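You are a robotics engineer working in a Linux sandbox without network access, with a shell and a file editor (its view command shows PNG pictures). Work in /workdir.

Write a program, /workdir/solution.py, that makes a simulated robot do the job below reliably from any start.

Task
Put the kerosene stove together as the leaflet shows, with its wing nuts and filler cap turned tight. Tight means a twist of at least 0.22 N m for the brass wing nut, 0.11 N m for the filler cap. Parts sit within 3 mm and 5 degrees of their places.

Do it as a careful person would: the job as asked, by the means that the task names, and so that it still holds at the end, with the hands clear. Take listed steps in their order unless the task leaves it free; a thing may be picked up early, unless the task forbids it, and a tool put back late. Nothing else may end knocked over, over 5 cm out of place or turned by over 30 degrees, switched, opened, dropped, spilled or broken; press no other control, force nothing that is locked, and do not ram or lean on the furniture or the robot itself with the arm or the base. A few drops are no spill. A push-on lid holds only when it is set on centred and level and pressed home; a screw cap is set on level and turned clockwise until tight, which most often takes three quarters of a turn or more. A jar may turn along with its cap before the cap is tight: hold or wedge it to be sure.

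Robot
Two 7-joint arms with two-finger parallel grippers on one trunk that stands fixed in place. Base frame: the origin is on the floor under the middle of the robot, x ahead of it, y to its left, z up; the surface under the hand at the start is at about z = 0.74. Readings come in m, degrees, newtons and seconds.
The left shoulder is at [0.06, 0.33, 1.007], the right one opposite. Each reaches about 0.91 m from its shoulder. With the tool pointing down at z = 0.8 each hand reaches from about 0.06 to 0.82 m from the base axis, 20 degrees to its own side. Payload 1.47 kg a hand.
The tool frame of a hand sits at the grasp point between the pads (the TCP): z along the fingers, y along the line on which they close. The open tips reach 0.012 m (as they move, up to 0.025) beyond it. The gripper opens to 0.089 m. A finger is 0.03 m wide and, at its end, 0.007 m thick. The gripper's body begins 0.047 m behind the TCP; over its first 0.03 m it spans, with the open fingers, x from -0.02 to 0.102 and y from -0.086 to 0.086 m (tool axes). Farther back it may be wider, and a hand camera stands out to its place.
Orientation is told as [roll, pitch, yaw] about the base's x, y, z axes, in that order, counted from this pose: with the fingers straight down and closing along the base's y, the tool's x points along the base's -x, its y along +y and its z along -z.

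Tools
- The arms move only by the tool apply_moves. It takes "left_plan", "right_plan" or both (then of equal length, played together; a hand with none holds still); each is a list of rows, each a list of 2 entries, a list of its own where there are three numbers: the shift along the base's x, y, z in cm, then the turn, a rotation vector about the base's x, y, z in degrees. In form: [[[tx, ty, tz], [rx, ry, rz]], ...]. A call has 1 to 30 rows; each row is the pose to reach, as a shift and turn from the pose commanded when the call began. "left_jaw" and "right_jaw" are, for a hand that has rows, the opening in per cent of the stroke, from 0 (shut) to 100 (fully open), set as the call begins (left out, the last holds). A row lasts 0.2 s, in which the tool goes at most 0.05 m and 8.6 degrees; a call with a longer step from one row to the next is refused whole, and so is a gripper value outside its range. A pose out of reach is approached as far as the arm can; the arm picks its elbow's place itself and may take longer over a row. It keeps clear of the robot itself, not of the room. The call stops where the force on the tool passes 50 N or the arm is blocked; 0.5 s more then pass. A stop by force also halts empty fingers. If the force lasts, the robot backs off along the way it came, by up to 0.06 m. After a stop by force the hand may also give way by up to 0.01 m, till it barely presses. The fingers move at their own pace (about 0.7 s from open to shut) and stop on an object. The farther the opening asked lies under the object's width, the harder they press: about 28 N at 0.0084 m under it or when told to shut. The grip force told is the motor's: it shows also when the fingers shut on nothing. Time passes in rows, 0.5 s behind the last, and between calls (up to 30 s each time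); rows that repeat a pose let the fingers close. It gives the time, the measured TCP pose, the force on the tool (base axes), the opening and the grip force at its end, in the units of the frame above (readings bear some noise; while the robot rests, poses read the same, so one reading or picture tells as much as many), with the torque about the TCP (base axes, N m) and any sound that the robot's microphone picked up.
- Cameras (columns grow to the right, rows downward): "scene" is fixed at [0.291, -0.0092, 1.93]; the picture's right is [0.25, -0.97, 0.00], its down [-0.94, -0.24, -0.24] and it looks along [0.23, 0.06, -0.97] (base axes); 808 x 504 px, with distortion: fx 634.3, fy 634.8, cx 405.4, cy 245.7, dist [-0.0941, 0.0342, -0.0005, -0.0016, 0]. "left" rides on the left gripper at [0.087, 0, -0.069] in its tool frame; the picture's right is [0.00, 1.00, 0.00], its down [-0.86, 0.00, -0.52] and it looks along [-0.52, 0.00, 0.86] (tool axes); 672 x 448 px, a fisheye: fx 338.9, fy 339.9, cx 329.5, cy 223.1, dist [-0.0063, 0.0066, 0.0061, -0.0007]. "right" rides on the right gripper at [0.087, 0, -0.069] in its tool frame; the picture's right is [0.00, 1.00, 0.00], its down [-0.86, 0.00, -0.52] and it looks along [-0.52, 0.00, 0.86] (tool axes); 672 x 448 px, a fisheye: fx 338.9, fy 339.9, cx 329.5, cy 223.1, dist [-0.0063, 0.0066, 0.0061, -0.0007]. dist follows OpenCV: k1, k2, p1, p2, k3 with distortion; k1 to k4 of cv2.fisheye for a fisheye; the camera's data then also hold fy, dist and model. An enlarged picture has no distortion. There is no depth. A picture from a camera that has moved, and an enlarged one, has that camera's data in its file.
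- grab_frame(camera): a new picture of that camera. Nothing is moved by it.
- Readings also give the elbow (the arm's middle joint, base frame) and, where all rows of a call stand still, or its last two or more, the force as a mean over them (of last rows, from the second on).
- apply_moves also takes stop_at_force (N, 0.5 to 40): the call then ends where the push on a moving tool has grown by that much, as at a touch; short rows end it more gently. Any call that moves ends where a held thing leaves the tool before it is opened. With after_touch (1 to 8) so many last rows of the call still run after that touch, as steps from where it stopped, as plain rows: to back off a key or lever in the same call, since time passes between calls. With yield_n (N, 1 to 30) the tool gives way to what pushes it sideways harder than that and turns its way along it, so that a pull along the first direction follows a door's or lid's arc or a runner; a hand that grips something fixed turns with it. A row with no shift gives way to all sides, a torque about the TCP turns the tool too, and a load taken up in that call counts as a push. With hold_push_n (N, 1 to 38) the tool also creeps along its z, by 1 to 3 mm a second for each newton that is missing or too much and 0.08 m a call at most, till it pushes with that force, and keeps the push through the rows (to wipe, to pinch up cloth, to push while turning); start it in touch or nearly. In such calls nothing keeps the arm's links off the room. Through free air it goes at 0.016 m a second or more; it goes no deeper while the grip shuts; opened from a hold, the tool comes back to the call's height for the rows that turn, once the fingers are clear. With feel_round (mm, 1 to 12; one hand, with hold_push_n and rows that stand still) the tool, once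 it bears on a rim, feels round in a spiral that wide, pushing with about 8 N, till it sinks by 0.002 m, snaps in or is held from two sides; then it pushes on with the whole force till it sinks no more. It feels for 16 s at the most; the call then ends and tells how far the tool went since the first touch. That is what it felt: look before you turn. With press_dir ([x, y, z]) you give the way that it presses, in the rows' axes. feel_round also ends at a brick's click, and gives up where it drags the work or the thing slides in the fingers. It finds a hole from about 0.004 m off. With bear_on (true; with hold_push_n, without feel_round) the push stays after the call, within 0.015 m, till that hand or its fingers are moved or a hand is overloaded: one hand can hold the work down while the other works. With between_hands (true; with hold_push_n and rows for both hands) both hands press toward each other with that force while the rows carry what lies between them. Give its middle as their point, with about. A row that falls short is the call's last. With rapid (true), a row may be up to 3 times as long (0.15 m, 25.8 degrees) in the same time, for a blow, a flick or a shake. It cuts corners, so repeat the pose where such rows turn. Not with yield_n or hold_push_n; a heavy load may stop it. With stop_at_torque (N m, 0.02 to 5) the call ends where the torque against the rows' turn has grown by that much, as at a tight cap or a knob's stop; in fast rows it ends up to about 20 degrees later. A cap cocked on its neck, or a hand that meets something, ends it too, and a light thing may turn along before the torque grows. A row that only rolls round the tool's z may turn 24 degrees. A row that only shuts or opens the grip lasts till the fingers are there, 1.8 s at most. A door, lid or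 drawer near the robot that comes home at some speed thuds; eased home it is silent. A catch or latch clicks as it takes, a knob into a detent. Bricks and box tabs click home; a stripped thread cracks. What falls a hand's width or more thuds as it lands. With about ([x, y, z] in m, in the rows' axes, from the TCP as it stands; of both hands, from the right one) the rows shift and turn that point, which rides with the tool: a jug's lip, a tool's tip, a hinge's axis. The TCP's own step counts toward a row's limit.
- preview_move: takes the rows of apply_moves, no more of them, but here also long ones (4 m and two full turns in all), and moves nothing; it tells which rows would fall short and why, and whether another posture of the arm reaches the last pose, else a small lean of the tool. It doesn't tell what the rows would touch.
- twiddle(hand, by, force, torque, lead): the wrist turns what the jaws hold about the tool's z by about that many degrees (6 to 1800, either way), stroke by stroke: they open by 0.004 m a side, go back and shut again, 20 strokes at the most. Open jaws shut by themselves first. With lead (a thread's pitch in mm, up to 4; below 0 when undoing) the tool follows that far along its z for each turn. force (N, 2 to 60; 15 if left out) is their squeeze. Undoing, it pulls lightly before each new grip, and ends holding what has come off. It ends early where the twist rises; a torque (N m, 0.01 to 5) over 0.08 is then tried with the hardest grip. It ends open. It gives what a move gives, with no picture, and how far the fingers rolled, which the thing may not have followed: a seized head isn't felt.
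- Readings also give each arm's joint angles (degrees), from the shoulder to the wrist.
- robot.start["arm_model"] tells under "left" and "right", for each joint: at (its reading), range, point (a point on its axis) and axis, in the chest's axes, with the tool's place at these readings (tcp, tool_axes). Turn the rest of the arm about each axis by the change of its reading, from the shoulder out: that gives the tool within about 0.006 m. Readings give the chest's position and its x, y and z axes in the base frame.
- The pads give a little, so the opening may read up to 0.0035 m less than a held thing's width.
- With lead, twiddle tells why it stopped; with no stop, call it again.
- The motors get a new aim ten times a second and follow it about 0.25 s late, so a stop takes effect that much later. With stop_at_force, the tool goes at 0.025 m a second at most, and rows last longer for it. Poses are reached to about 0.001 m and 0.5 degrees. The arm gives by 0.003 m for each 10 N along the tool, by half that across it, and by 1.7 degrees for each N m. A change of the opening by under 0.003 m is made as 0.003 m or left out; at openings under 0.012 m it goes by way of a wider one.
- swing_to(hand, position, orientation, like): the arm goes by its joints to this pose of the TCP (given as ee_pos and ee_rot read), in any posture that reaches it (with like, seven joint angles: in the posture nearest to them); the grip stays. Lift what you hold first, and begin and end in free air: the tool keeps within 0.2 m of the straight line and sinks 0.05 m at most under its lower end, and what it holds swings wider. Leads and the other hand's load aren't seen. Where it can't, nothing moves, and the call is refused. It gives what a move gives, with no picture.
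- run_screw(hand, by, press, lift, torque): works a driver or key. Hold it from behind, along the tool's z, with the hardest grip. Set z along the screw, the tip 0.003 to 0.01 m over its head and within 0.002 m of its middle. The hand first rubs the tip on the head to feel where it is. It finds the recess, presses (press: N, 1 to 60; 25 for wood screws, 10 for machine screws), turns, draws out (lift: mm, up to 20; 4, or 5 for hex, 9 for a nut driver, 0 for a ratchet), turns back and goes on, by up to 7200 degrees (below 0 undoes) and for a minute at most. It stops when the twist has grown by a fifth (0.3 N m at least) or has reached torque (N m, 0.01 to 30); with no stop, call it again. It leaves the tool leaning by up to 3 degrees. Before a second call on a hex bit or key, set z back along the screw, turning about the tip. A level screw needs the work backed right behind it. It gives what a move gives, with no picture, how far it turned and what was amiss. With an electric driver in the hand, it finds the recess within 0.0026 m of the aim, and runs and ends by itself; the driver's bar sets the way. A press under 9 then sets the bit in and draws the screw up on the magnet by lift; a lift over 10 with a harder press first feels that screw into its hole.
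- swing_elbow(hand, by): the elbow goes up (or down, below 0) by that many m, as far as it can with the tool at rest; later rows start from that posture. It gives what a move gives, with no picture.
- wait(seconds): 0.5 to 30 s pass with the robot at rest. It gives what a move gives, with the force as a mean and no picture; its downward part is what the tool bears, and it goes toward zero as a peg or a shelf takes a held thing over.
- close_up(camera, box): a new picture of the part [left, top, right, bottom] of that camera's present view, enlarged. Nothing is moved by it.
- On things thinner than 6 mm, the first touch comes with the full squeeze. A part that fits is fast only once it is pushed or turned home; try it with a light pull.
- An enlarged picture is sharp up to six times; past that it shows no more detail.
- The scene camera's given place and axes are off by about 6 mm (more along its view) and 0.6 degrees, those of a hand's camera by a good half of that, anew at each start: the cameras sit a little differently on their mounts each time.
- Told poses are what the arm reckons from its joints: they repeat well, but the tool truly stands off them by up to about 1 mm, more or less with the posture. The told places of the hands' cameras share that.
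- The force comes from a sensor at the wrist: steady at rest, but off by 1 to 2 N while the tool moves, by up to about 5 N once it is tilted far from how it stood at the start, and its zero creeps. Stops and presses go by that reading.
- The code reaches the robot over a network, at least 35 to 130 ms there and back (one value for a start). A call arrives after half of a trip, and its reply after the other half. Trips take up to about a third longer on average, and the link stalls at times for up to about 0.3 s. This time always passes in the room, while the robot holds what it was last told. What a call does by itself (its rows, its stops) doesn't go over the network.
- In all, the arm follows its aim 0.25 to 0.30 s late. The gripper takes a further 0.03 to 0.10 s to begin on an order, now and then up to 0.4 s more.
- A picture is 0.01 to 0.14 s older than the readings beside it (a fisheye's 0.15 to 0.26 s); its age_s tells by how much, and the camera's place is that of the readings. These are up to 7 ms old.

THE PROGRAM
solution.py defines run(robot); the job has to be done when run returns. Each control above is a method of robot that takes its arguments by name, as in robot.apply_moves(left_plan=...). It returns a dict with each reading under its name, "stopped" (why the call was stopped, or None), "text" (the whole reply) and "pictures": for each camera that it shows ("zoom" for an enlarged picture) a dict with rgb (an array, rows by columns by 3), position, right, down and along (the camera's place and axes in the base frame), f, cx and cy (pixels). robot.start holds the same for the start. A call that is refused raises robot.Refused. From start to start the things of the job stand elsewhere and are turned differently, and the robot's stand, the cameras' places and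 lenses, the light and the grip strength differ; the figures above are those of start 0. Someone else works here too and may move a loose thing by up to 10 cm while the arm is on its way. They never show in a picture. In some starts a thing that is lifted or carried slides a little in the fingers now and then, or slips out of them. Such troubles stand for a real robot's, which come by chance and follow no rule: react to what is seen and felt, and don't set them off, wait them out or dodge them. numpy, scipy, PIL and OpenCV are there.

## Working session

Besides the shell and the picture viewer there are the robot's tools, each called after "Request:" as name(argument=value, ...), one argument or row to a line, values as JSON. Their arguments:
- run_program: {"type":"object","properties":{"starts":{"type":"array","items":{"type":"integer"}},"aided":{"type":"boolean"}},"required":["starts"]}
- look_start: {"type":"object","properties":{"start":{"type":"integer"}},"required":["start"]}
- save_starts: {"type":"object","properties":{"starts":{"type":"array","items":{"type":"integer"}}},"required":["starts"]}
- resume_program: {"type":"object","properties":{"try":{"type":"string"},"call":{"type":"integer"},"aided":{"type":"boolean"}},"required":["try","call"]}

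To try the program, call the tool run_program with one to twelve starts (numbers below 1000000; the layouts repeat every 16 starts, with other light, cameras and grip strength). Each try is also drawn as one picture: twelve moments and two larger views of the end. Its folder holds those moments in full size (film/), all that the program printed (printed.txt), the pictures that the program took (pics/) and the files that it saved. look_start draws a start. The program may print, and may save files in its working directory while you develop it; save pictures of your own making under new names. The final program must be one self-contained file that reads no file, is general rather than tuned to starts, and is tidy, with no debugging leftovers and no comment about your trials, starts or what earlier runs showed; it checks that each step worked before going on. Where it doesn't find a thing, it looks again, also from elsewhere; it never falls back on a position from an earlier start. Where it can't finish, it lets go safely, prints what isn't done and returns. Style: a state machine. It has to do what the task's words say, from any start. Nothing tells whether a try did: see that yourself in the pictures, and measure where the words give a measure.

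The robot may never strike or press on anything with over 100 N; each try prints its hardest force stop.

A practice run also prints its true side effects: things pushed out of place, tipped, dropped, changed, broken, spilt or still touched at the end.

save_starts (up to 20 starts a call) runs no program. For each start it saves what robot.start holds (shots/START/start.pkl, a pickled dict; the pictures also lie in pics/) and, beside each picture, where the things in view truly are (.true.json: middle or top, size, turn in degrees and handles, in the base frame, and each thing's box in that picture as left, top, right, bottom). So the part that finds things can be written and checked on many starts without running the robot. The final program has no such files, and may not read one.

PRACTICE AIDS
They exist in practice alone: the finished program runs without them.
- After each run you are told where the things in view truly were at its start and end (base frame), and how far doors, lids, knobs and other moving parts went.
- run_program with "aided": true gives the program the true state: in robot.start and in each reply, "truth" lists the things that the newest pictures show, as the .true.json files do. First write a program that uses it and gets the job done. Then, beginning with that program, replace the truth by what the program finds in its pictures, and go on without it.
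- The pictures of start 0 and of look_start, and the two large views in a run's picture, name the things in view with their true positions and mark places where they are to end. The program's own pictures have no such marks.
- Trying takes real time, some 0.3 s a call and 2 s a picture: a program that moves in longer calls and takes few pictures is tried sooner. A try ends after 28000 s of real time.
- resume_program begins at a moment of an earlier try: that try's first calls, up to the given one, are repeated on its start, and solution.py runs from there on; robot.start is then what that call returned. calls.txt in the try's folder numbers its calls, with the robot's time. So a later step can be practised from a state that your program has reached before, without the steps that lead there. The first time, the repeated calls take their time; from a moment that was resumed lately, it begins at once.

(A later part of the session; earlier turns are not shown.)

```bash
cd /workdir; cat src/a_geometry.py src/b_parts.py
```

```text
"""Puts the kerosene stove together with a two-armed robot.

The hand cameras find every part by its colour and then fit its edges to a model of it. A small planner
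chooses hand, grip and path. A state machine works through the leaflet and checks each step before the next.
Lengths are in metres (in the shape tables in millimetres), angles in degrees, poses are 4 x 4 matrices.
"""
import copy
import functools
import itertools
import math
from dataclasses import dataclass, replace
from enum import Enum

import cv2
import numpy as np
from scipy.spatial.transform import Rotation

MM = 0.001
TABLE = 0.74


class Trouble(Exception):
    """A step did not work out; the text says why."""


# ---------------------------------------------------------------------------------------------- geometry

def frame(position=(0, 0, 0), roll=0.0, pitch=0.0, yaw=0.0):
    """The pose, or the stack of poses, at a position and turned about the base's x, y and z in that order."""
    angles = np.stack(np.broadcast_arrays(roll, pitch, yaw), -1)
    shape = np.broadcast_shapes(angles.shape, np.shape(position))[:-1]
    pose = np.zeros(shape + (4, 4))
    turns = Rotation.from_euler("xyz", angles.reshape(-1, 3), degrees=True).as_matrix()
    pose[..., :3, :3] = turns.reshape(angles.shape + (3,))
    pose[..., :3, 3] = position
    pose[..., 3, 3] = 1
    return pose


def twist(vector):
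    """The pose that shifts by vector[:3] and turns by the rotation vector vector[3:]."""
    pose = np.eye(4)
    pose[:3, :3] = cv2.Rodrigues(np.radians(np.asarray(vector[3:], float)))[0]
    pose[:3, 3] = vector[:3]
    return pose


def shifted(pose, x=0.0, y=0.0, z=0.0):
    """The pose moved along the base's axes."""
    return frame((x, y, z)) @ pose


def carry(pose, points):
    return points @ np.swapaxes(pose[..., :3, :3], -1, -2) + pose[..., None, :3, 3]


def step_between(start, end):
    """The shift and the rotation vector, in the base's axes, that lead from one pose to another."""
    turn = Rotation.from_matrix(end[..., :3, :3] @ np.swapaxes(start[..., :3, :3], -1, -2))
    return end[..., :3, 3] - start[..., :3, 3], turn.as_rotvec(degrees=True)


def length(vectors):
    return np.linalg.norm(vectors, axis=-1)


def unit(vectors):
    return vectors / np.maximum(length(vectors), 1e-12)[..., None]


def dot(a, b):
    return (a * b).sum(-1)


def wrap(angle, period=360.0):
    return (angle + period / 2) % period - period / 2


def bearing(vector):
    return np.degrees(np.arctan2(vector[..., 1], vector[..., 0]))


def polar(radius, angle):
    return radius * math.cos(math.radians(angle)), radius * math.sin(math.radians(angle))


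def around(point, half):
    """The corners of a level square about the point."""
    return point[:2] - half, point[:2] + half


def lean(pose):
    """The angle between a pose's z axis and the base's."""
    return math.degrees(math.acos(np.clip(pose[2, 2], -1, 1)))


inverse = np.linalg.inv
FINGERS_DOWN = frame(pitch=180)


def tool_pose(position, roll=0.0, pitch=0.0, yaw=0.0):
    return frame(position, roll, pitch, yaw) @ FINGERS_DOWN


def tool_angles(pose):
    return Rotation.from_matrix((pose @ FINGERS_DOWN)[..., :3, :3]).as_euler("xyz", degrees=True)


def span(low, high, step):
    return np.linspace(low, high, max(2, math.ceil(abs(high - low) / step) + 1))


class Tube:
    """An upright hollow or solid cylinder."""

    def __init__(self, outer, inner, low, high, at=(0, 0)):
        self.outer, self.inner, self.low, self.high = np.array([outer, inner, low, high]) * MM
        self.at = np.array(at) * MM

    def distance(self, points):
        radius = np.hypot(points[..., 0] - self.at[0], points[..., 1] - self.at[1])
        across = np.maximum(radius - self.outer, self.inner - radius) if self.inner else radius - self.outer
        along = np.maximum(points[..., 2] - self.high, self.low - points[..., 2])
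        return np.hypot(np.maximum(across, 0), np.maximum(along, 0)) + np.minimum(np.maximum(across, along), 0)

    def hides(self, points, rays, reach):
        """Whether the rays that leave the points meet the tube within their reach."""
        flat, way = points[:, :2] - self.at, rays[:, :2]
        square = np.maximum(dot(way, way), 1e-12)
        nearest = -dot(flat, way) / square
        miss = dot(flat, flat) - nearest ** 2 * square
        outer = np.sqrt(np.maximum((self.outer - 0.3 * MM) ** 2 - miss, 0) / square)
        inner = np.sqrt(np.maximum((self.inner + 0.3 * MM) ** 2 - miss, 0) / square) * (self.inner > 0)
        rise = np.where(np.abs(rays[:, 2]) < 1e-9, 1e-9, rays[:, 2])
        levels = (np.array([[self.low + 0.2 * MM], [self.high - 0.2 * MM]]) - points[:, 2]) / rise
        first, last = np.maximum(levels.min(0), MM), np.minimum(levels.max(0), reach)
        return ((np.minimum(last, nearest - inner) > np.maximum(first, nearest - outer))
                | (np.minimum(last, nearest + outer) > np.maximum(first, nearest + inner)))

    def skin(self, step):
        rings = [(self.outer, z) for z in span(self.low, self.high, step)]
        rings += [(r, z) for r in span(self.inner, self.outer, step)[:-1] for z in (self.low, self.high)]
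        return np.array([(*(self.at + polar(r, angle)), z) for r, z in rings
                         for angle in np.linspace(0, 360, int(6.3 * r / step) + 6, endpoint=False)])


class Box:
    """A box given by its extents, turned about z."""

    def __init__(self, xs, ys, zs, yaw=0):
        extents = np.sort(np.array([xs, ys, zs]) * MM)
        self.half = (extents[:, 1] - extents[:, 0]) / 2
        self.pose = frame(yaw=yaw) @ frame(extents.mean(1))

    def local(self, points):
        return (points - self.pose[:3, 3]) @ self.pose[:3, :3]

    def distance(self, points):
        beyond = np.abs(self.local(points)) - self.half
        return length(np.maximum(beyond, 0)) + np.minimum(beyond.max(-1), 0)

    def hides(self, points, rays, reach):
        start, way = self.local(points), rays @ self.pose[:3, :3]
        way = np.where(np.abs(way) < 1e-9, 1e-9, way)
        walls = np.stack([(sign * (self.half - 0.3 * MM) - start) / way for sign in (-1, 1)])
        return np.minimum(walls.max(0).min(1), reach) > np.maximum(walls.min(0).max(1), MM)

    def skin(self, step):
        grid = np.array(list(itertools.product(*(span(-half, half, step) for half in self.half))))
        return carry(self.pose, grid[(np.abs(grid) > self.half - 1e-9).any(1)])


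def circle(radius, z, at=(0, 0)):
    """An edge, as sample points with their tangents."""
    angles = np.linspace(0, 2 * np.pi, int(24 + 1.1 * radius), endpoint=False)
    cos, sin = np.cos(angles), np.sin(angles)
    points = np.stack([at[0] + radius * cos, at[1] + radius * sin, z + 0 * cos], 1) * MM
    return np.hstack([points, np.stack([-sin, cos, 0 * cos], 1)])


def polyline(*corners, yaw=0, step=3.0):
    """An edge, as sample points with their tangents."""
    corners = carry(frame(yaw=yaw), np.array(corners, float))
    return np.array([np.r_[(a + (b - a) * share) * MM, unit(b - a)] for a, b in zip(corners, corners[1:])
                     for count in [math.ceil(length(b - a) / step)] for share in (np.arange(count) + 0.5) / count])


class Flank:
    """The side of a cylinder or cone, whose outline depends on where it is seen from."""

    def __init__(self, radii, heights, at=(0, 0)):
        shares = np.linspace(0, 1, 4 + int(abs(heights[1] - heights[0]) / 4))[:, None]
        self.radii = (radii[0] + (radii[1] - radii[0]) * shares) * MM
        self.heights = (heights[0] + (heights[1] - heights[0]) * shares) * MM
        self.slope = (radii[1] - radii[0]) / (heights[1] - heights[0])
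        self.at = np.array(at) * MM

    def outline(self, eye):
        offset = eye[:2] - self.at
        cosine = (self.radii[0, 0] + self.slope * (eye[2] - self.heights[0, 0])) / max(length(offset), 1e-9)
        if abs(cosine) > 0.9:
            return np.zeros((0, 6))
        edges = []
        for side in (-1, 1):
            out = np.array(polar(1, bearing(offset) + side * math.degrees(math.acos(cosine))))
            tangent = np.tile(unit(np.r_[self.slope * out, 1]), (len(self.radii), 1))
            edges.append(np.hstack([self.at + self.radii * out, self.heights, tangent]))
        return np.vstack(edges)


class Shoulder:
    """The round corner between two flanks, given by three points of the profile; it shows where it is the outline."""

    def __init__(self, *profile):
        self.slopes = np.diff(profile, axis=0)
        self.edge = circle(*profile[1])

    def outline(self, eye):
        sight = eye - self.edge[:, :3]
        outward = dot(unit(self.edge[:, :2]), sight[:, :2])
        below, above = (outward * rise - sight[:, 2] * run for run, rise in self.slopes)
        return self.edge[below * above < 0]


def lathe(*profile):
    """The flanks and shoulders of a round part, from its profile as pairs of radius and height."""
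    flanks = [Flank((a[0], b[0]), (a[1] + 1, b[1] - 1)) for a, b in zip(profile, profile[1:]) if b[1] - a[1] > 5]
    return flanks + [Shoulder(*corner) for corner in zip(profile, profile[1:], profile[2:])]


class Shape:
    """Solids, for what a thing fills and hides, and edges, for what a camera sees of it.

    It looks the same again after a turn about z by its period; a round shape has none.
    """

    def __init__(self, solids, edges=(), flanks=(), period=None, step=7 * MM):
        self.solids, self.flanks, self.period = solids, flanks, period
        self.edges = np.vstack([np.zeros((0, 6)), *edges])
        self.skin = np.vstack([solid.skin(step) for solid in solids])
        self.radius = length(self.skin[:, :2]).max()
        self.bounds = self.skin.min(0), self.skin.max(0)
        self.middle = np.mean(self.bounds, 0)
        self.reach = length(self.skin - self.middle).max()


@dataclass(eq=False)
class Thing:
    kind: str
    shape: Shape
    pose: np.ndarray

    @property
    def position(self):
        return self.pose[:3, 3]

    @property
    def middle(self):
        return self.pose[:3, :3] @ self.shape.middle + self.position

    @property
    def top(self):
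        return self.pose[:3, 2] * self.shape.bounds[1][2] + self.position

    @property
    def skin(self):
        return carry(self.pose, self.shape.skin)

    @property
    def edges(self):
        return carry(self.pose, self.shape.edges[:, :3])

    def at(self, pose):
        return Thing(self.kind, self.shape, pose)

    def extent(self, margin):
        """The lowest and the highest corner of an upright box round the thing."""
        half = np.abs(self.pose[:3, :3]) @ (self.shape.bounds[1] - self.shape.middle) + margin
        return self.middle - half, self.middle + half

    def distance(self, points, within=0.05):
        """How far the points are from the thing, told up to a limit."""
        local = (points - self.position) @ self.pose[:3, :3]
        near = ((local > self.shape.bounds[0] - within) & (local < self.shape.bounds[1] + within)).all(-1)
        distances = np.full(near.shape, within)
        if near.any():
            local = local[near]
            distances[near] = np.minimum(within, np.min([solid.distance(local) for solid in self.shape.solids], 0))
        return distances

    def hides(self, points, rays, reach):
        inward = inverse(self.pose)
        points, rays = carry(inward, points), rays @ inward[:3, :3].T
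        return np.any([solid.hides(points, rays, reach) for solid in self.shape.solids], 0)

    def joined(self, parts):
        """The thing with the parts on it, as one thing to look at."""
        parts = [part.at(inverse(self.pose) @ part.pose) for part in parts]
        shape = copy.copy(self.shape)
        shape.solids = shape.solids + parts
        shape.edges = np.vstack([shape.edges] + [
            np.hstack([part.edges, part.shape.edges[:, 3:] @ part.pose[:3, :3].T]) for part in parts])
        return Thing(self.kind, shape, self.pose)


def hidden(points, eyes, blockers):
    """Whether one of the blockers stands between each point and its eye."""
    points, eyes = np.broadcast_arrays(points, eyes)
    rays, reach, blocked = unit(eyes - points), length(eyes - points), np.zeros(len(points), bool)
    for blocker in blockers:
        along = np.clip(dot(blocker.middle - points, rays), 0, reach)
        near = ~blocked & (length(points + along[:, None] * rays - blocker.middle) < 1.2 * blocker.shape.reach)
        if near.any():
            blocked[near] = blocker.hides(points[near], rays[near], reach[near])
    return blocked


# ------------------------------------------------------------------------------------------------- parts

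WICK_TUBES = [polar(34, angle) for angle in range(0, 360, 60)]
POSTS = [polar(96, angle) for angle in (90, 210, 330)]
NECK = polar(93, -90)
GAUGE_TUBE = polar(94.5, 30)
RACK_HOLES = [(x, 0, 8) for x in range(-90, 71, 32)]
BARS = range(0, 360, 72)


def sleeve(outer, height):
    return Shape([Tube(outer, outer - 3, 0, height)],
                 [circle(outer, height), circle(outer - 3, height), circle(outer, 0)],
                 [Flank((outer, outer), (4, height - 4))])


def wing(yaw):
    profile = [(6.5, 9.3), (7.5, 15), (10, 17.5), (13, 18), (16, 16.5), (17, 13), (15, 8.5), (7.5, 3)]
    return [polyline(*[(x, y, z) for x, z in profile], yaw=yaw, step=1.5) for y in (-1.7, 1.7)]


SHAPES = {
    "tank": Shape(
        [Tube(114, 0, 0, 60), Tube(36, 0, 60, 91), Tube(64, 41, 91, 98.2), Tube(53.9, 48.8, 98, 106.2),
         Tube(27, 0, 91, 98.2), Tube(19, 0, 98, 110.2), Tube(10.4, 8.7, 60, 76.2, NECK),
         Tube(6.6, 4.4, 60, 84.2, GAUGE_TUBE)]
        + [Tube(7.3, 5.3, 60, 101.2, at) for at in WICK_TUBES]
        + [tube for at in POSTS for tube in (Tube(7, 0, 60, 190, at), Tube(3, 0, 190, 211, at))],
        [circle(19, 110.2), circle(22.05, 98.2), circle(27, 98.2), circle(41, 98.2), circle(48.8, 106.2),
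         circle(53.9, 106.2), circle(64, 98.2)]
        + [circle(radius, 101.2, at) for at in WICK_TUBES for radius in (5.3, 7.3)]
        + [circle(radius, 76.2, NECK) for radius in (8.7, 10.4)]
        + [circle(radius, 84.2, GAUGE_TUBE) for radius in (4.4, 6.6)]
        + [edge for at in POSTS for edge in (circle(7, 190, at), circle(2.2, 211, at))],
        [flank for at in POSTS for flank in (Flank((7, 7), (110, 186), at), Flank((3, 3), (193, 209), at))],
        period=360),
    "rack": Shape(
        [Box((-120, 120), (-25, 25), (0, 32))],
        [polyline((-120, -25, z), (120, -25, z), (120, 25, z), (-120, 25, z), (-120, -25, z)) for z in (0, 32)],
        period=180),
    "wick": Shape([Tube(3.9, 0, 2, 58.5), Tube(3, 0, 0, 60)], [circle(4, 51.3)],
                  lathe((0, 0), (3, 0), (4, 2.2), (4, 51.3)) + lathe((3.85, 51.3), (3.85, 59.15), (0, 60))),
    "dipstick": Shape(
        [Tube(3, 0, 2.7, 33.5), Tube(1.5, 0, 0, 2.7), Tube(7.4, 0, 36.5, 48.2), Tube(5, 0, 33.5, 51)], [circle(5, 51)],
        lathe((0, 0), (1.5, 0), (3, 2.7), (3, 33.5)) + lathe((0, 33.5), (5.5, 33.5), (7.5, 36.5), (7.5, 48.2), (5, 51)),
        step=4 * MM),
    "cap": Shape([Tube(15.4, 0, 0, 16.5), Tube(14.7, 0, 0, 17)], [circle(15.45, 0), circle(14.75, 17)],
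                 lathe((15.45, 0), (15.45, 16.3), (14.75, 17))),
    "narrow sleeve": sleeve(26, 68),
    "wide sleeve": sleeve(46, 78),
    "chimney": sleeve(60, 84),
    "spreader": Shape([Tube(22, 0, 0, 6), Tube(28, 0, 6, 9), Tube(7.5, 0, 9, 28)],
                      [circle(28, 9), circle(28, 6)], [Flank((7.5, 7.5), (16, 25))]),
    "plate": Shape(
        [Tube(120.5, 62.2, 0, 2.5), Tube(120.5, 117.5, 0, 12)],
        [circle(120.5, 12), circle(117.5, 12), circle(120.5, 0), circle(62.2, 2.5)]
        + [circle(4, 2.5, at) for at in POSTS], period=120),
    "nut": Shape(
        [Tube(7, 3.15, 0, 9), Box((6, 17), (-1.7, 1.7), (7, 17)), Box((6, 17), (-1.7, 1.7), (7, 17), 180)],
        [circle(7.5, 0), circle(6.8, 9.3), circle(3.35, 9.3), *wing(0), *wing(180)],
        lathe((7.5, 0), (6.8, 9.3)), period=180, step=4 * MM),
    "pan ring": Shape(
        [Tube(60, 54, 0, 6), Tube(72, 54, 6, 10)]
        + [box for yaw in BARS for box in (Box((34, 101), (-3, 3), (29, 41), yaw),
                                           Box((56, 70), (-3, 3), (10, 29), yaw))],
        [circle(72, 10), circle(54, 10)]
        + [polyline((36, y, z), (99, y, z), yaw=yaw, step=5) for yaw in BARS for y in (-3, 3) for z in (29, 41)],
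        period=72),
}


def fingertip(opening):
    """How far the fingertips reach beyond the TCP; the fingers swing on links."""
    return math.sqrt(0.055 ** 2 - (0.035465 - (0.089 - opening) / 2) ** 2) - 0.030039


def hand_shape(opening):
    """The hand with its camera, in the tool frame."""
    return hand_with_gap(round(2 * opening / MM) / 2)


@functools.cache
def hand_with_gap(gap):
    half, tip = gap / 2, fingertip(gap * MM) / MM
    fingers = [box for side in (-1, 1) for box in (
        Box((-15, 15), (side * half, side * (half + 7)), (tip - 42, tip)),
        Box((-11, 11), (side * (half + 7), side * (half + 13.5)), (tip - 42, tip - 9)),
        Box((-15, 15), (side * (half - 10), side * (half + 19)), (tip - 58, tip - 38)),
        Box((-8, 8), (side * half, side * min(half + 50, 87)), (-95, tip - 52)))]
    body = [Box((-28, 32), (-51, 51), (-150, -45)), Box((-58, -28), (-20, 20), (-120, -80)),
            Box((92, 112), (-18, 18), (-102, -62)), Box((70, 92), (-18, 18), (-102, -74)),
            Box((30, 80), (-5, 5), (-135, -100)), Tube(48, 0, -290, -150)]
    shape = Shape(fingers + body, step=22 * MM)
    front = np.vstack([box.skin(9 * MM) for box in fingers[2::4] + fingers[3::4] + body[:4]])
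    skin = np.vstack([shape.skin[shape.skin[:, 2] < -0.1], front[front[:, 2] > -0.1]]
                     + [box.skin(6 * MM) for box in fingers[0::4] + fingers[1::4]])
    shape.skin = skin[np.min([solid.distance(skin) for solid in shape.solids], 0) > -MM]
    shape.solids = fingers + body[:1]
    return shape


LOOSE = 4.5 * MM


@dataclass
class Grip:
    """A way to hold a part: the tool's pose in the part's frame and the part's width there, give or take tolerance.

    The hand comes down to it from lift above, with the jaws at opening, and feels up to sink farther for the table.
    It carries the part at a share of its usual pace, or draws it along the table, and opens by play to let go.
    """
    pose: np.ndarray
    width: float
    opening: float
    cost: float = 0.0
    lift: float = 0.095
    sink: float = 0.0
    tolerance: float = LOOSE
    pace: float = 1.0
    draws: bool = False
    play: float = 8 * MM

    @property
    def release(self):
        return max(self.width + self.play, 13 * MM)

    def turned(self, yaw):
        return replace(self, pose=frame(yaw=yaw) @ self.pose)


def pinches(point, depth, width, opening, pitches=(0, 10, -10, 20, -20, 30, -30), base=np.eye(4), cost=0.0, **manner):
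    """Grips on a point, closing along y, with the lowest corner of the fingertips depth under it (all in mm)."""
    grips = []
    for pitch, yaw in itertools.product(pitches, (0, 180)):
        cos, sin = polar(1, abs(pitch))
        inward = min(15, depth / max(2 * sin, 1e-9))
        upward = (depth - inward * sin) / cos
        pad = np.array([np.sign(pitch) * (inward - 15), 0, fingertip(width * MM) / MM - upward])
        pose = base @ tool_pose(np.array(point) * MM, 0, pitch, yaw) @ frame(-pad * MM)
        grips.append(Grip(pose, width * MM, opening * MM, cost + abs(pitch) / 7, **manner))
    return grips


ANY_TURN = range(0, 360, 15)
LYING_DIPSTICK = frame((0, 0, 7.8 * MM), pitch=83.5) @ frame((0, 0, -42.25 * MM))

GRIPS = {
    "wick": (pinches((0, 0, 56), 10, 8, 22, (0, 10, -10, 20, -20)), ANY_TURN[:12]),
    "dipstick": (pinches((0, 0, 7.5), 6.3, 15, 27, (35, 45, 25, 55, 0, 15, -15, -30, -45), inverse(LYING_DIPSTICK))
                 + pinches((-11, 0, 7.5), 6.3, 15, 27, (0,), inverse(LYING_DIPSTICK), cost=2), [0]),
    "cap": (pinches((0, 0, 11), 7, 30.4, 44, (0,)) + pinches((0, 0, 11), 9, 30.4, 44, (20, -20, 40, -40), cost=3),
            ANY_TURN[:12]),
    "narrow sleeve": (pinches((0, 0, 58), 12, 52, 70), ANY_TURN[:12]),
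    "spreader": (pinches((0, 0, 22), 9, 15, 34), ANY_TURN[:12]),
    "wide sleeve": (pinches((0, 43.2, 73), 5, 5.7, 22), ANY_TURN),
    "chimney": (pinches((0, 57.5, 79), 5, 5, 22), ANY_TURN),
    "plate": (pinches((0, 0, 1), 1, 57.65, 65, (0,), frame((0, -90 * MM, 0.7 * MM), roll=-1.2), sink=5 * MM,
                      tolerance=0.25 * MM, pace=0.5), range(0, 360, 20)),
    "propped plate": (pinches((0, 0, 1), 1, 58.6, 80, (0,), frame((0, -93.5 * MM, -4.5 * MM), roll=-17), pace=0.7,
                              play=14 * MM), range(0, 360, 20)),
    "nut": (pinches((0, 0, 5), 3, 14.5, 26) + pinches((0, 0, 13), 8, 34, 44, base=frame(yaw=90), cost=1.5), [0]),
    "pan ring": (pinches((53, 0, 36), 9, 6, 22, (0,)) + pinches((53, 0, 36), 11, 6, 22, (10, -10, 20, -20), cost=3), BARS),
}
RACK_GRIPS = [grip for x in (0, -32, 32) for grip in pinches((x, 0, 24), 12, 50, 64, cost=abs(x) / 32, draws=True)]
RIM_GRIPS = [grip for aside in (0, 15, -15, 30, -30)
             for grip in pinches((0, 119, 8), 4, 5, 18, (0,), frame(yaw=aside - 90), abs(aside) / 8, draws=True)]
HANDLES = {NECK: (70, 6, 21, (0, 15, -15)), GAUGE_TUBE: (76, 10, 13, (0, 15, -15)),
           **{spot: (130, 20, 14, (50, -45)) for spot in POSTS}}


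def is_propped(thing):
    return thing.kind == "plate" and lean(thing.pose) > 4


def propped(pose, side, slope):
    """The plate's pose with its edge raised on one side, given as a bearing in its own frame."""
    pivot = frame(yaw=side) @ frame((-SHAPES["plate"].radius, 0, 0))
    return pose @ pivot @ frame(pitch=-slope) @ inverse(pivot)


@functools.cache
def handle_grips(spot):
    """The grips on one of the tank's upright stubs that the hand can come down to without meeting the tank."""
    height, depth, width, pitches = HANDLES[spot]
    tank, ways = Thing("tank", SHAPES["tank"], np.eye(4)), frame(np.outer(span(0, 0.13, 0.015), (0, 0, 1)))
    return [grip for base in frame(np.r_[spot, 0] * MM, yaw=np.arange(0, 180, 20))
            for grip in pinches((0, 0, height), depth, width, width + 20, pitches, base, lift=0.13, draws=True)
            if tank.distance(carry(ways @ grip.pose, hand_shape(grip.opening).skin)).min() > MM]


@dataclass
class Thread:
    """How a part is screwed down, with lengths in mm.

    When set on, it stands slack above its home. The fingertips work at tips above its foot, and the jaws change
    between shut and wide. A winged part is driven by its wings, which lie loosely between the jaws.
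    """
    pitch: float
    slack: float
    tips: float
    shut: float
    wide: float
    torque: float
    winged: bool

    @property
    def angle(self):
        """About how far the part has to be turned."""
        return 360 * self.slack / self.pitch


CAP_THREAD = Thread(2.0, 4.5, 4.0, 0, 42, 0.2, False)
NUT_THREAD = Thread(1.0, 6.5, 10.5, 8, 40, 0.34, True)


@dataclass(eq=False)
class Seat:
    """Where a part belongs on the tank, with heights in mm.

    Its foot is home at level. Counted from there, it is brought at hover, meets its guide at entry, is surely in
    the guide below inside, and is let go at drop or, without one, where it bears.
    """
    kind: str
    spot: tuple
    level: float
    hover: float
    entry: float
    inside: float
    drop: float = None
    yaws: range = ANY_TURN
    thread: Thread = None
    guide: str = "tank"

    @property
    def rest(self):
        """How far over its home the part is when the hand lets go."""
        return (self.thread.slack if self.thread else self.drop or 0) * MM

    def pose(self, yaw=0):
        return frame(np.array([*self.spot, self.level]) * MM, yaw=yaw)


MIDDLE = (0, 0)
LEAFLET = [
    *(Seat("wick", spot, 60, 62, 41, 30, drop=9) for spot in WICK_TUBES),
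    Seat("dipstick", GAUGE_TUBE, 60, 45, 24, 14, drop=3),
    Seat("cap", NECK, 62, 40, 14, 8, thread=CAP_THREAD),
    Seat("narrow sleeve", MIDDLE, 98.2, 40, 14, 3),
    Seat("spreader", MIDDLE, 160.2, 35, 6, 3),
    Seat("wide sleeve", MIDDLE, 98.2, 105, 71, 6.5, drop=5),
    Seat("chimney", MIDDLE, 98.2, 105, 78, 7, drop=6.5),
    Seat("plate", MIDDLE, 190, 42, 21, 3, yaws=range(0, 360, 120)),
    *(Seat("nut", spot, 192.5, 40, 18.5, 14, thread=NUT_THREAD) for spot in POSTS),
    Seat("pan ring", MIDDLE, 186.5, 50, 6, 3, yaws=range(-90, 270, 72), guide="plate"),
]
ON_THE_TABLE = Seat("any", MIDDLE, 0, 95, 0, 6)
```

```bash
cd /workdir; cat src/d_arm.py src/e_bench.py
```

```text
# -------------------------------------------------------------------------------------------------- arms

STROKE = 0.089
CAMERA = frame((0.087, 0, -0.069), pitch=-31.17) @ frame(yaw=90)


def straight(start, end, step=0.04, turn=8.0):
    """Poses along the straight way from one pose to another."""
    shift, rotation = step_between(start, end)
    count = max(1, math.ceil(length(shift) / step), math.ceil(length(rotation) / turn))
    poses = np.array([twist(np.r_[0, 0, 0, rotation * (index + 1) / count]) @ start for index in range(count)])
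    poses[:, :3, 3] = start[:3, 3] + shift * np.arange(1, count + 1)[:, None] / count
    return poses


class Link:
    """The robot and its newest readings."""

    def __init__(self, robot):
        self.robot, self.readings = robot, dict(robot.start)

    def call(self, control, **arguments):
        try:
            reply = getattr(self.robot, control)(**arguments)
        except self.robot.Refused as refusal:
            raise Trouble(f"{control} was refused: {refusal}") from None
        self.readings.update(reply)
        return reply


@dataclass
class Load:
    """What a hand holds, with its pose in the tool frame: now, and as it was taken."""
    thing: Thing
    pose: np.ndarray
    grip: Grip
    taken: np.ndarray = None


class Arm:
    """One arm with its gripper and camera."""

    UPPER, FOREARM, HAND = (0.293, 0.0525), (0.3425, 0.0775), (0.247, 0.076)

    def __init__(self, link, side):
        self.link, self.side = link, side
        self.outward = 1 if side == "left" else -1
        self.shoulder = np.array([0.06, 0.33 * self.outward, 1.007])
        self.aim = self.pose
        self.mount = np.eye(4)
        self.white = None
        self.lens = View(link.readings["pictures"][side], None, self.mount, None)
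        self.load = None
        self.strength = math.inf

    def reading(self, name):
        return np.array(self.link.readings[f"{self.side}_{name}"], float)

    @property
    def pose(self):
        return tool_pose(self.reading("ee_pos"), *self.reading("ee_rot"))

    @property
    def opening(self):
        return float(self.reading("width"))

    @property
    def yaw(self):
        return tool_angles(self.aim)[2]

    @property
    def holding(self):
        return self.load is not None and abs(self.opening - self.load.grip.width) < LOOSE

    def joints(self, poses):
        """The joint angles that give the poses with the elbow straight up, and how much room they and the body leave."""
        across, along = poses[..., :3, 0], poses[..., :3, 2]
        hub = poses[..., :3, 3] - self.HAND[0] * along - self.shoulder
        upper, lower = math.hypot(*self.UPPER), math.hypot(*self.FOREARM)
        kinks = math.atan2(*self.UPPER[::-1]), math.atan2(*self.FOREARM[::-1])
        forearm = unit(hub * (1, 1, 0))
        for _ in range(10):
            offset = unit(forearm - dot(forearm, along)[..., None] * along)
            wrist = hub - self.HAND[1] * offset
            reach, heading = length(wrist), np.arctan2(wrist[..., 1], wrist[..., 0])
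            elbow = np.arccos(np.clip((upper ** 2 + lower ** 2 - reach ** 2) / (2 * upper * lower), -1, 1)) - sum(kinks)
            lift = (np.arctan2(length(wrist[..., :2]), wrist[..., 2]) - kinks[0]
                    - np.arccos(np.clip((upper ** 2 + reach ** 2 - lower ** 2) / (2 * upper * reach), -1, 1)))
            slope = lift + np.pi - elbow
            forearm = np.stack([np.sin(slope) * np.cos(heading), np.sin(slope) * np.sin(heading), np.cos(slope)], -1)
        normal = np.stack([-np.sin(heading), np.cos(heading), 0 * heading], -1)
        hinge = unit(np.cross(forearm, along))
        roll = np.arctan2(dot(np.cross(normal, hinge), forearm), dot(normal, hinge))
        bend = np.arccos(np.clip(dot(forearm, along), -1, 1))
        spin = np.arctan2(dot(np.cross(offset, across), along), dot(offset, across))
        angles = np.degrees(np.stack([heading, lift, 0 * lift, np.pi - elbow, roll, bend, spin], -1))
        room = np.min([(upper + lower - 0.006 - reach) * 400, (length(wrist[..., :2]) - 0.12) * 400,
                       174 - angles[..., 3], angles[..., 5] - 12, 110 - np.abs(angles[..., 4]),
                       152 - np.abs(angles[..., 6]), 110 - np.abs(angles[..., 0]),
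                       (length((hub + self.shoulder) * (1, 0.4, 0)) - 0.1) * 400,
                       (length(hub[..., :2] + (0, 2 * self.shoulder[1])) - 0.25) * 250], 0)
        return angles * np.where(np.arange(7) % 2, 1, -self.outward), room

    def room(self, poses):
        """Roughly how many degrees the tightest joint has to spare at each pose; below zero it is out of reach."""
        return self.joints(poses)[1]

    def within_reach(self, pose, room):
        """The pose, drawn in toward the shoulder or pushed out from it until the joints have that much room."""
        outward = unit((pose[:3, 3] - self.shoulder) * (1, 1, 0))
        poses = frame(np.array(sorted(span(-0.2, 0.12, 0.005), key=abs))[:, None] * outward) @ pose
        return poses[np.argmax(self.room(poses) >= room)]

    def swept(self, waypoints, step, turn):
        """Poses along the way through the waypoints, going round the shoulder and never past the wrist's stop."""
        offset, angles = waypoints[:, :3, 3] - self.shoulder, tool_angles(waypoints)
        spin = wrap(angles[:, 2] - bearing(offset) - 180)
        knots = np.column_stack([bearing(offset), length(offset[:, :2]), offset[:, 2], angles[:, :2], spin])
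        shares = np.linspace(0, len(knots) - 1, 60 * len(knots) - 59)
        for _ in range(2):
            heading, radius, height, roll, pitch, spin = (np.interp(shares, range(len(knots)), k) for k in knots.T)
            offset = np.column_stack([radius * np.cos(np.radians(heading)), radius * np.sin(np.radians(heading)), height])
            poses = tool_pose(self.shoulder + offset, roll, pitch, spin + heading + 180)
            shifts, turns = step_between(poses[:-1], poses[1:])
            rows = np.r_[0, np.cumsum(np.maximum(length(shifts) / step, length(turns) / turn) + 1e-9)]
            shares = np.interp(np.linspace(0, rows[-1], math.ceil(rows[-1]) + 1), rows, shares)
        return poses[1:]

    def follow(self, poses, opening=None, **options):
        """Goes through the poses, one a row; tells why the robot stopped on the way, if it did."""
        poses = np.reshape(poses, (-1, 4, 4))
        if opening is not None:
            options[f"{self.side}_jaw"] = float(np.clip(100 * opening / STROKE, 0, 100))
        while len(poses):
            shifts, turns = step_between(self.aim, poses[:30])
            for index in range(1, len(turns)):
                if length(turns[index] - turns[index - 1]) > 180:
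                    turns[index] *= 1 - 360 / length(turns[index])
            count = max(1, int(np.argmax(np.r_[length(turns), 360] > 200)))
            rows = [[(100 * shift).tolist(), turn.tolist()] for shift, turn in zip(shifts[:count], turns[:count])]
            stopped = self.link.call("apply_moves", **{f"{self.side}_plan": rows}, **options)["stopped"]
            self.aim, poses = poses[count - 1], poses[count:]
            if stopped or not self.is_at(self.aim):
                self.aim = self.pose
                return stopped or "it fell short"
        return None

    def is_at(self, pose):
        shift, turn = step_between(self.pose, pose)
        return length(shift) < 8 * MM and length(turn) < 5

    @property
    def twisted(self):
        """Whether the shoulder has wound itself up, so that its first joint may soon reach a stop."""
        return abs(self.reading("joint angles")[0] - self.joints(self.pose)[0][0]) > 80

    def go(self, pose, opening=None, step=0.04, **options):
        return self.follow(straight(self.aim, pose, step), opening, **options)

    def touch(self, pose, force=4.0, step=5 * MM):
        """Goes slowly toward the pose; tells whether it met something on the way."""
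        return bool(self.go(pose, step=step, stop_at_force=force))

    def set_jaws(self, opening):
        self.follow(self.aim, opening)

    def line_up(self, pose):
        if self.go(pose, step=0.015):
            raise Trouble(f"the {self.side} hand was stopped while lining up")

    def roll(self, pose, angle, pace, **options):
        """Takes up the pose, then turns the wrist clockwise by the angle, at most by pace in a row."""
        poses = pose @ frame(yaw=span(0, angle, pace))
        return self.follow([*straight(self.aim, pose), *poses[1:], poses[-1]], **options)

    def rise(self, height):
        """Goes straight up, by as much of the height as is within reach."""
        poses = straight(self.aim, shifted(self.aim, z=height), 0.02)
        poses = poses[:max(1, int(np.argmin(np.r_[self.room(poses), -np.inf] > min(0, self.room(self.aim) - 1))))]
        return self.follow([*poses, poses[-1]])

    def swing(self, pose):
        """Goes by the joints to a pose in free air, into the posture with the elbow up."""
        reply = self.link.call("swing_to", hand=self.side, position=pose[:3, 3].tolist(),
                               orientation=tool_angles(pose).tolist(), like=self.joints(pose)[0].tolist())
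        self.aim = self.pose if reply["stopped"] else pose
        if reply["stopped"]:
            raise Trouble(f"the {self.side} arm was stopped in a swing ({reply['stopped']})")

    @property
    def rest_pose(self):
        return self.round_shoulder(22, 0.31, 1.16)

    def round_shoulder(self, heading, radius, height, pitch=0.0):
        """A pose with the camera on the far side; the heading counts toward the arm's own side."""
        heading *= self.outward
        return tool_pose((*(self.shoulder[:2] + polar(radius, heading)), height), 0, pitch, heading + 180)

    def hand(self, pose=None, opening=None):
        shape = hand_shape(self.opening if opening is None else opening)
        return Thing("hand", shape, self.pose if pose is None else pose)

    def look(self, points=None, margin=0.0):
        """A picture from the hand's camera: the whole view, or an enlarged one of the points and a margin round them."""
        if points is None:
            picture = self.link.call("grab_frame", camera=self.side)["pictures"][self.side]
            return View(picture, self.hand(), self.mount, self.white)
        seen = carry(inverse(self.pose @ CAMERA @ self.mount), points)
        pixels, size, border = self.lens.pixels(seen), self.lens.size, 8 + margin * self.lens.focal / length(seen).min()
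        low, high = np.clip(pixels.min(0) - border, 0, size), np.clip(pixels.max(0) + border, 0, size)
        half = np.clip((high - low).max() / 2, 45, size.min() / 2)
        middle = np.clip((low + high) / 2, half, size - half)
        box = [int(value) for value in (*(middle - half), *(middle + half))]
        picture = self.link.call("close_up", camera=self.side, box=box)["pictures"]["zoom"]
        return View(picture, self.hand(), self.mount, self.white)


# ------------------------------------------------------------------------------------ the table and paths

ROOMY = 0.03
HEADROOM = TABLE + 0.265


def hull(points):
    return cv2.convexHull(points[:, :2].astype(np.float32))[:, 0]


def footprint(*things):
    return hull(np.vstack([thing.skin for thing in things]))


def outside(outline, point):
    """How far the point lies outside the outline; inside it is below zero."""
    return -cv2.pointPolygonTest(outline, (float(point[0]), float(point[1])), True)


def gap(one, other):
    return min(outside(outline, point) for outline, points in ((one, other), (other, one)) for point in points)


class Bench:
    """What stands where, and the ways round it.

    The parts' common outline lies on the table, and neither the leaflet nor a wall stands within it.
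    """

    def __init__(self, arms):
        self.arms = arms
        self.things = []
        self.holders = {}
        self.stake_out(np.float32([(0.1, -0.3), (0.7, -0.3), (0.7, 0.4), (0.1, 0.4)]))

    def stake_out(self, outline):
        """Notes the outline, and how far back and to the sides the hands may go."""
        xs, ys = np.linspace(outline, np.roll(outline, 1, 0), 30).reshape(-1, 2).T
        self.outline, self.across = outline, span(ys.min(), ys.max(), 0.02)
        self.back = np.where(np.abs(ys - self.across[:, None]) < 0.15, xs, 0).max(1) + 0.09
        self.sides = min(ys.min() - 0.22, -0.6), max(ys.max() + 0.22, 0.6)

    def all(self, kind):
        return [thing for thing in self.things if thing.kind == kind]

    @property
    def tank(self):
        return self.all("tank")[0]

    def others(self, *left_out):
        return [thing for thing in self.things if thing not in left_out]

    def contents(self, holder):
        return [part for part in self.holders if self.holders[part] is holder]

    def put(self, thing, pose):
        """Notes a thing's pose; what sits in or on it goes along."""
        for part in self.contents(thing):
            part.pose = pose @ inverse(thing.pose) @ part.pose
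        thing.pose = pose

    def loose(self, kind):
        return [thing for thing in self.all(kind) if self.holders.get(thing) is not self.tank]

    def forget(self, thing):
        for part in (*self.contents(thing), thing):
            self.things.remove(part)
            self.holders.pop(part, None)

    def clearance(self, poses, opening, obstacles, load=None):
        """How near the hand and its load come to anything at each pose; only the fingertips may near the table."""
        skin = hand_shape(opening).skin
        body = np.flatnonzero(skin[:, 2] < -0.015)
        if load:
            shape = load.thing.shape
            skin = np.vstack([skin, carry(load.pose, shape.skin[::max(1, len(shape.skin) // 600)])])
        points = carry(poses, skin)
        x, y, z = np.moveaxis(points, -1, 0).copy()
        nearest = np.maximum(np.interp(y, self.across, self.back) - x, z - HEADROOM).clip(max=ROOMY)
        nearest = np.minimum(nearest, np.minimum(y - self.sides[0], self.sides[1] - y)) - (z < TABLE - 2 * MM)
        for thing in obstacles:
            low, high = thing.extent(ROOMY)
            near = (z < high[2]) & (y > low[1]) & (y < high[1]) & (x > low[0]) & (x < high[0])
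            if near.any():
                nearest[near] = np.minimum(nearest[near], thing.distance(points[near], ROOMY))
        nearest[:, body] = np.minimum(nearest[:, body] - 2.5 * MM * (nearest[:, body] < ROOMY), z[:, body] - TABLE - 8 * MM)
        return nearest.min(-1)

    def obstacles(self, arm):
        return self.others(arm.load and arm.load.thing) + [other.hand() for other in self.arms if other is not arm]

    @staticmethod
    def route(arm, ends, clearance):
        """The rows of a way from one end to the other, up, across and down, or None if none is free."""
        slack, tightest = clearance(ends), min(0, arm.room(ends).min() - 1)

        def ways():
            if length(ends[1, :2, 3] - ends[0, :2, 3]) < 0.05:
                yield ends
            for height, room in itertools.product(np.arange(ends[:, 2, 3].max(), 1.24, 0.035), (2, 15)):
                climbs = [[arm.within_reach(shifted(end, z=share * (height - end[2, 3])), share * room)
                           for share in (0.25, 0.5, 0.75, 1)] for end in ends]
                across = arm.swept(np.array([climb[-1] for climb in climbs]), 0.15, 40)[:-1]
                yield np.array([ends[0], *climbs[0], *(arm.within_reach(pose, room) for pose in across),
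                                *climbs[1][::-1], ends[1]])

        for way in ways():
            poses = arm.swept(way, 0.015, 6)
            allowed = [room + 0.2 * (length(shifts[:, :2]) + 2 * MM * length(turns))
                       for room, (shifts, turns) in zip(slack, (step_between(poses, end) for end in ends))]
            needed = np.minimum(np.min(allowed, 0), ROOMY) - 3 * MM
            if arm.room(poses).min() >= tightest and all(
                    (clearance(poses[part::4]) >= needed[part::4]).all() for part in range(min(4, len(poses)))):
                pace = arm.load.grip.pace if arm.load else 1
                return arm.swept(way, 0.04 * pace, 8 * pace)
        return None

    def move(self, arm, goal, opening=None):
        """Takes the hand, and what it holds, to the goal, if need be by way of its rest pose."""
        widest, obstacles = max(arm.opening, opening or 0), self.obstacles(arm)
        for stops in ([arm.aim, goal], [arm.aim, arm.rest_pose, goal]):
            legs = [self.route(arm, np.array(ends), lambda poses: self.clearance(poses, widest, obstacles, arm.load))
                    for ends in zip(stops, stops[1:])]
            if all(leg is not None for leg in legs):
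                stopped = arm.follow(np.vstack([*legs, goal[None]]), opening)
                if stopped:
                    raise Trouble(f"the {arm.side} hand was stopped on its way ({stopped})")
                return
        raise Trouble(f"the {arm.side} hand has no free way")

    def park(self, arm):
        try:
            if not arm.is_at(arm.rest_pose):
                self.move(arm, arm.rest_pose)
        except Trouble:
            if not arm.twisted or arm.aim[2, 3] < HEADROOM + 0.1:
                raise
        if arm.twisted:
            arm.swing(arm.rest_pose)

    def travel(self, arm, goal, opening=None):
        """Moves one hand, with the other one out of the way."""
        for other in self.arms:
            if other is not arm or (arm.twisted and not arm.load):
                self.park(other)
        self.move(arm, goal, opening)

    def viewpoints(self, arm, point, distances):
        """Free poses from which the hand's camera faces the point, with the camera's lean from upright for each."""
        grid = np.array(list(itertools.product(range(0, 360, 20), (-15, 0, 15, 30, 45), (-25, 0, 25), distances)))
        poses = tool_pose((0, 0, 0), grid[:, 2], grid[:, 1], grid[:, 0])
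        cameras = poses @ CAMERA
        poses[:, :3, 3] = point - grid[:, 3:] * cameras[:, :3, 2] - cameras[:, :3, 3]
        poses = poses[(arm.room(poses) > 8) & (poses[:, 2, 3] > TABLE + 0.14)]
        if len(poses):
            poses = poses[self.clearance(poses, arm.opening, self.obstacles(arm)) >= ROOMY]
        return poses, np.degrees(np.arccos(-(poses @ CAMERA)[:, 2, 2]))
```

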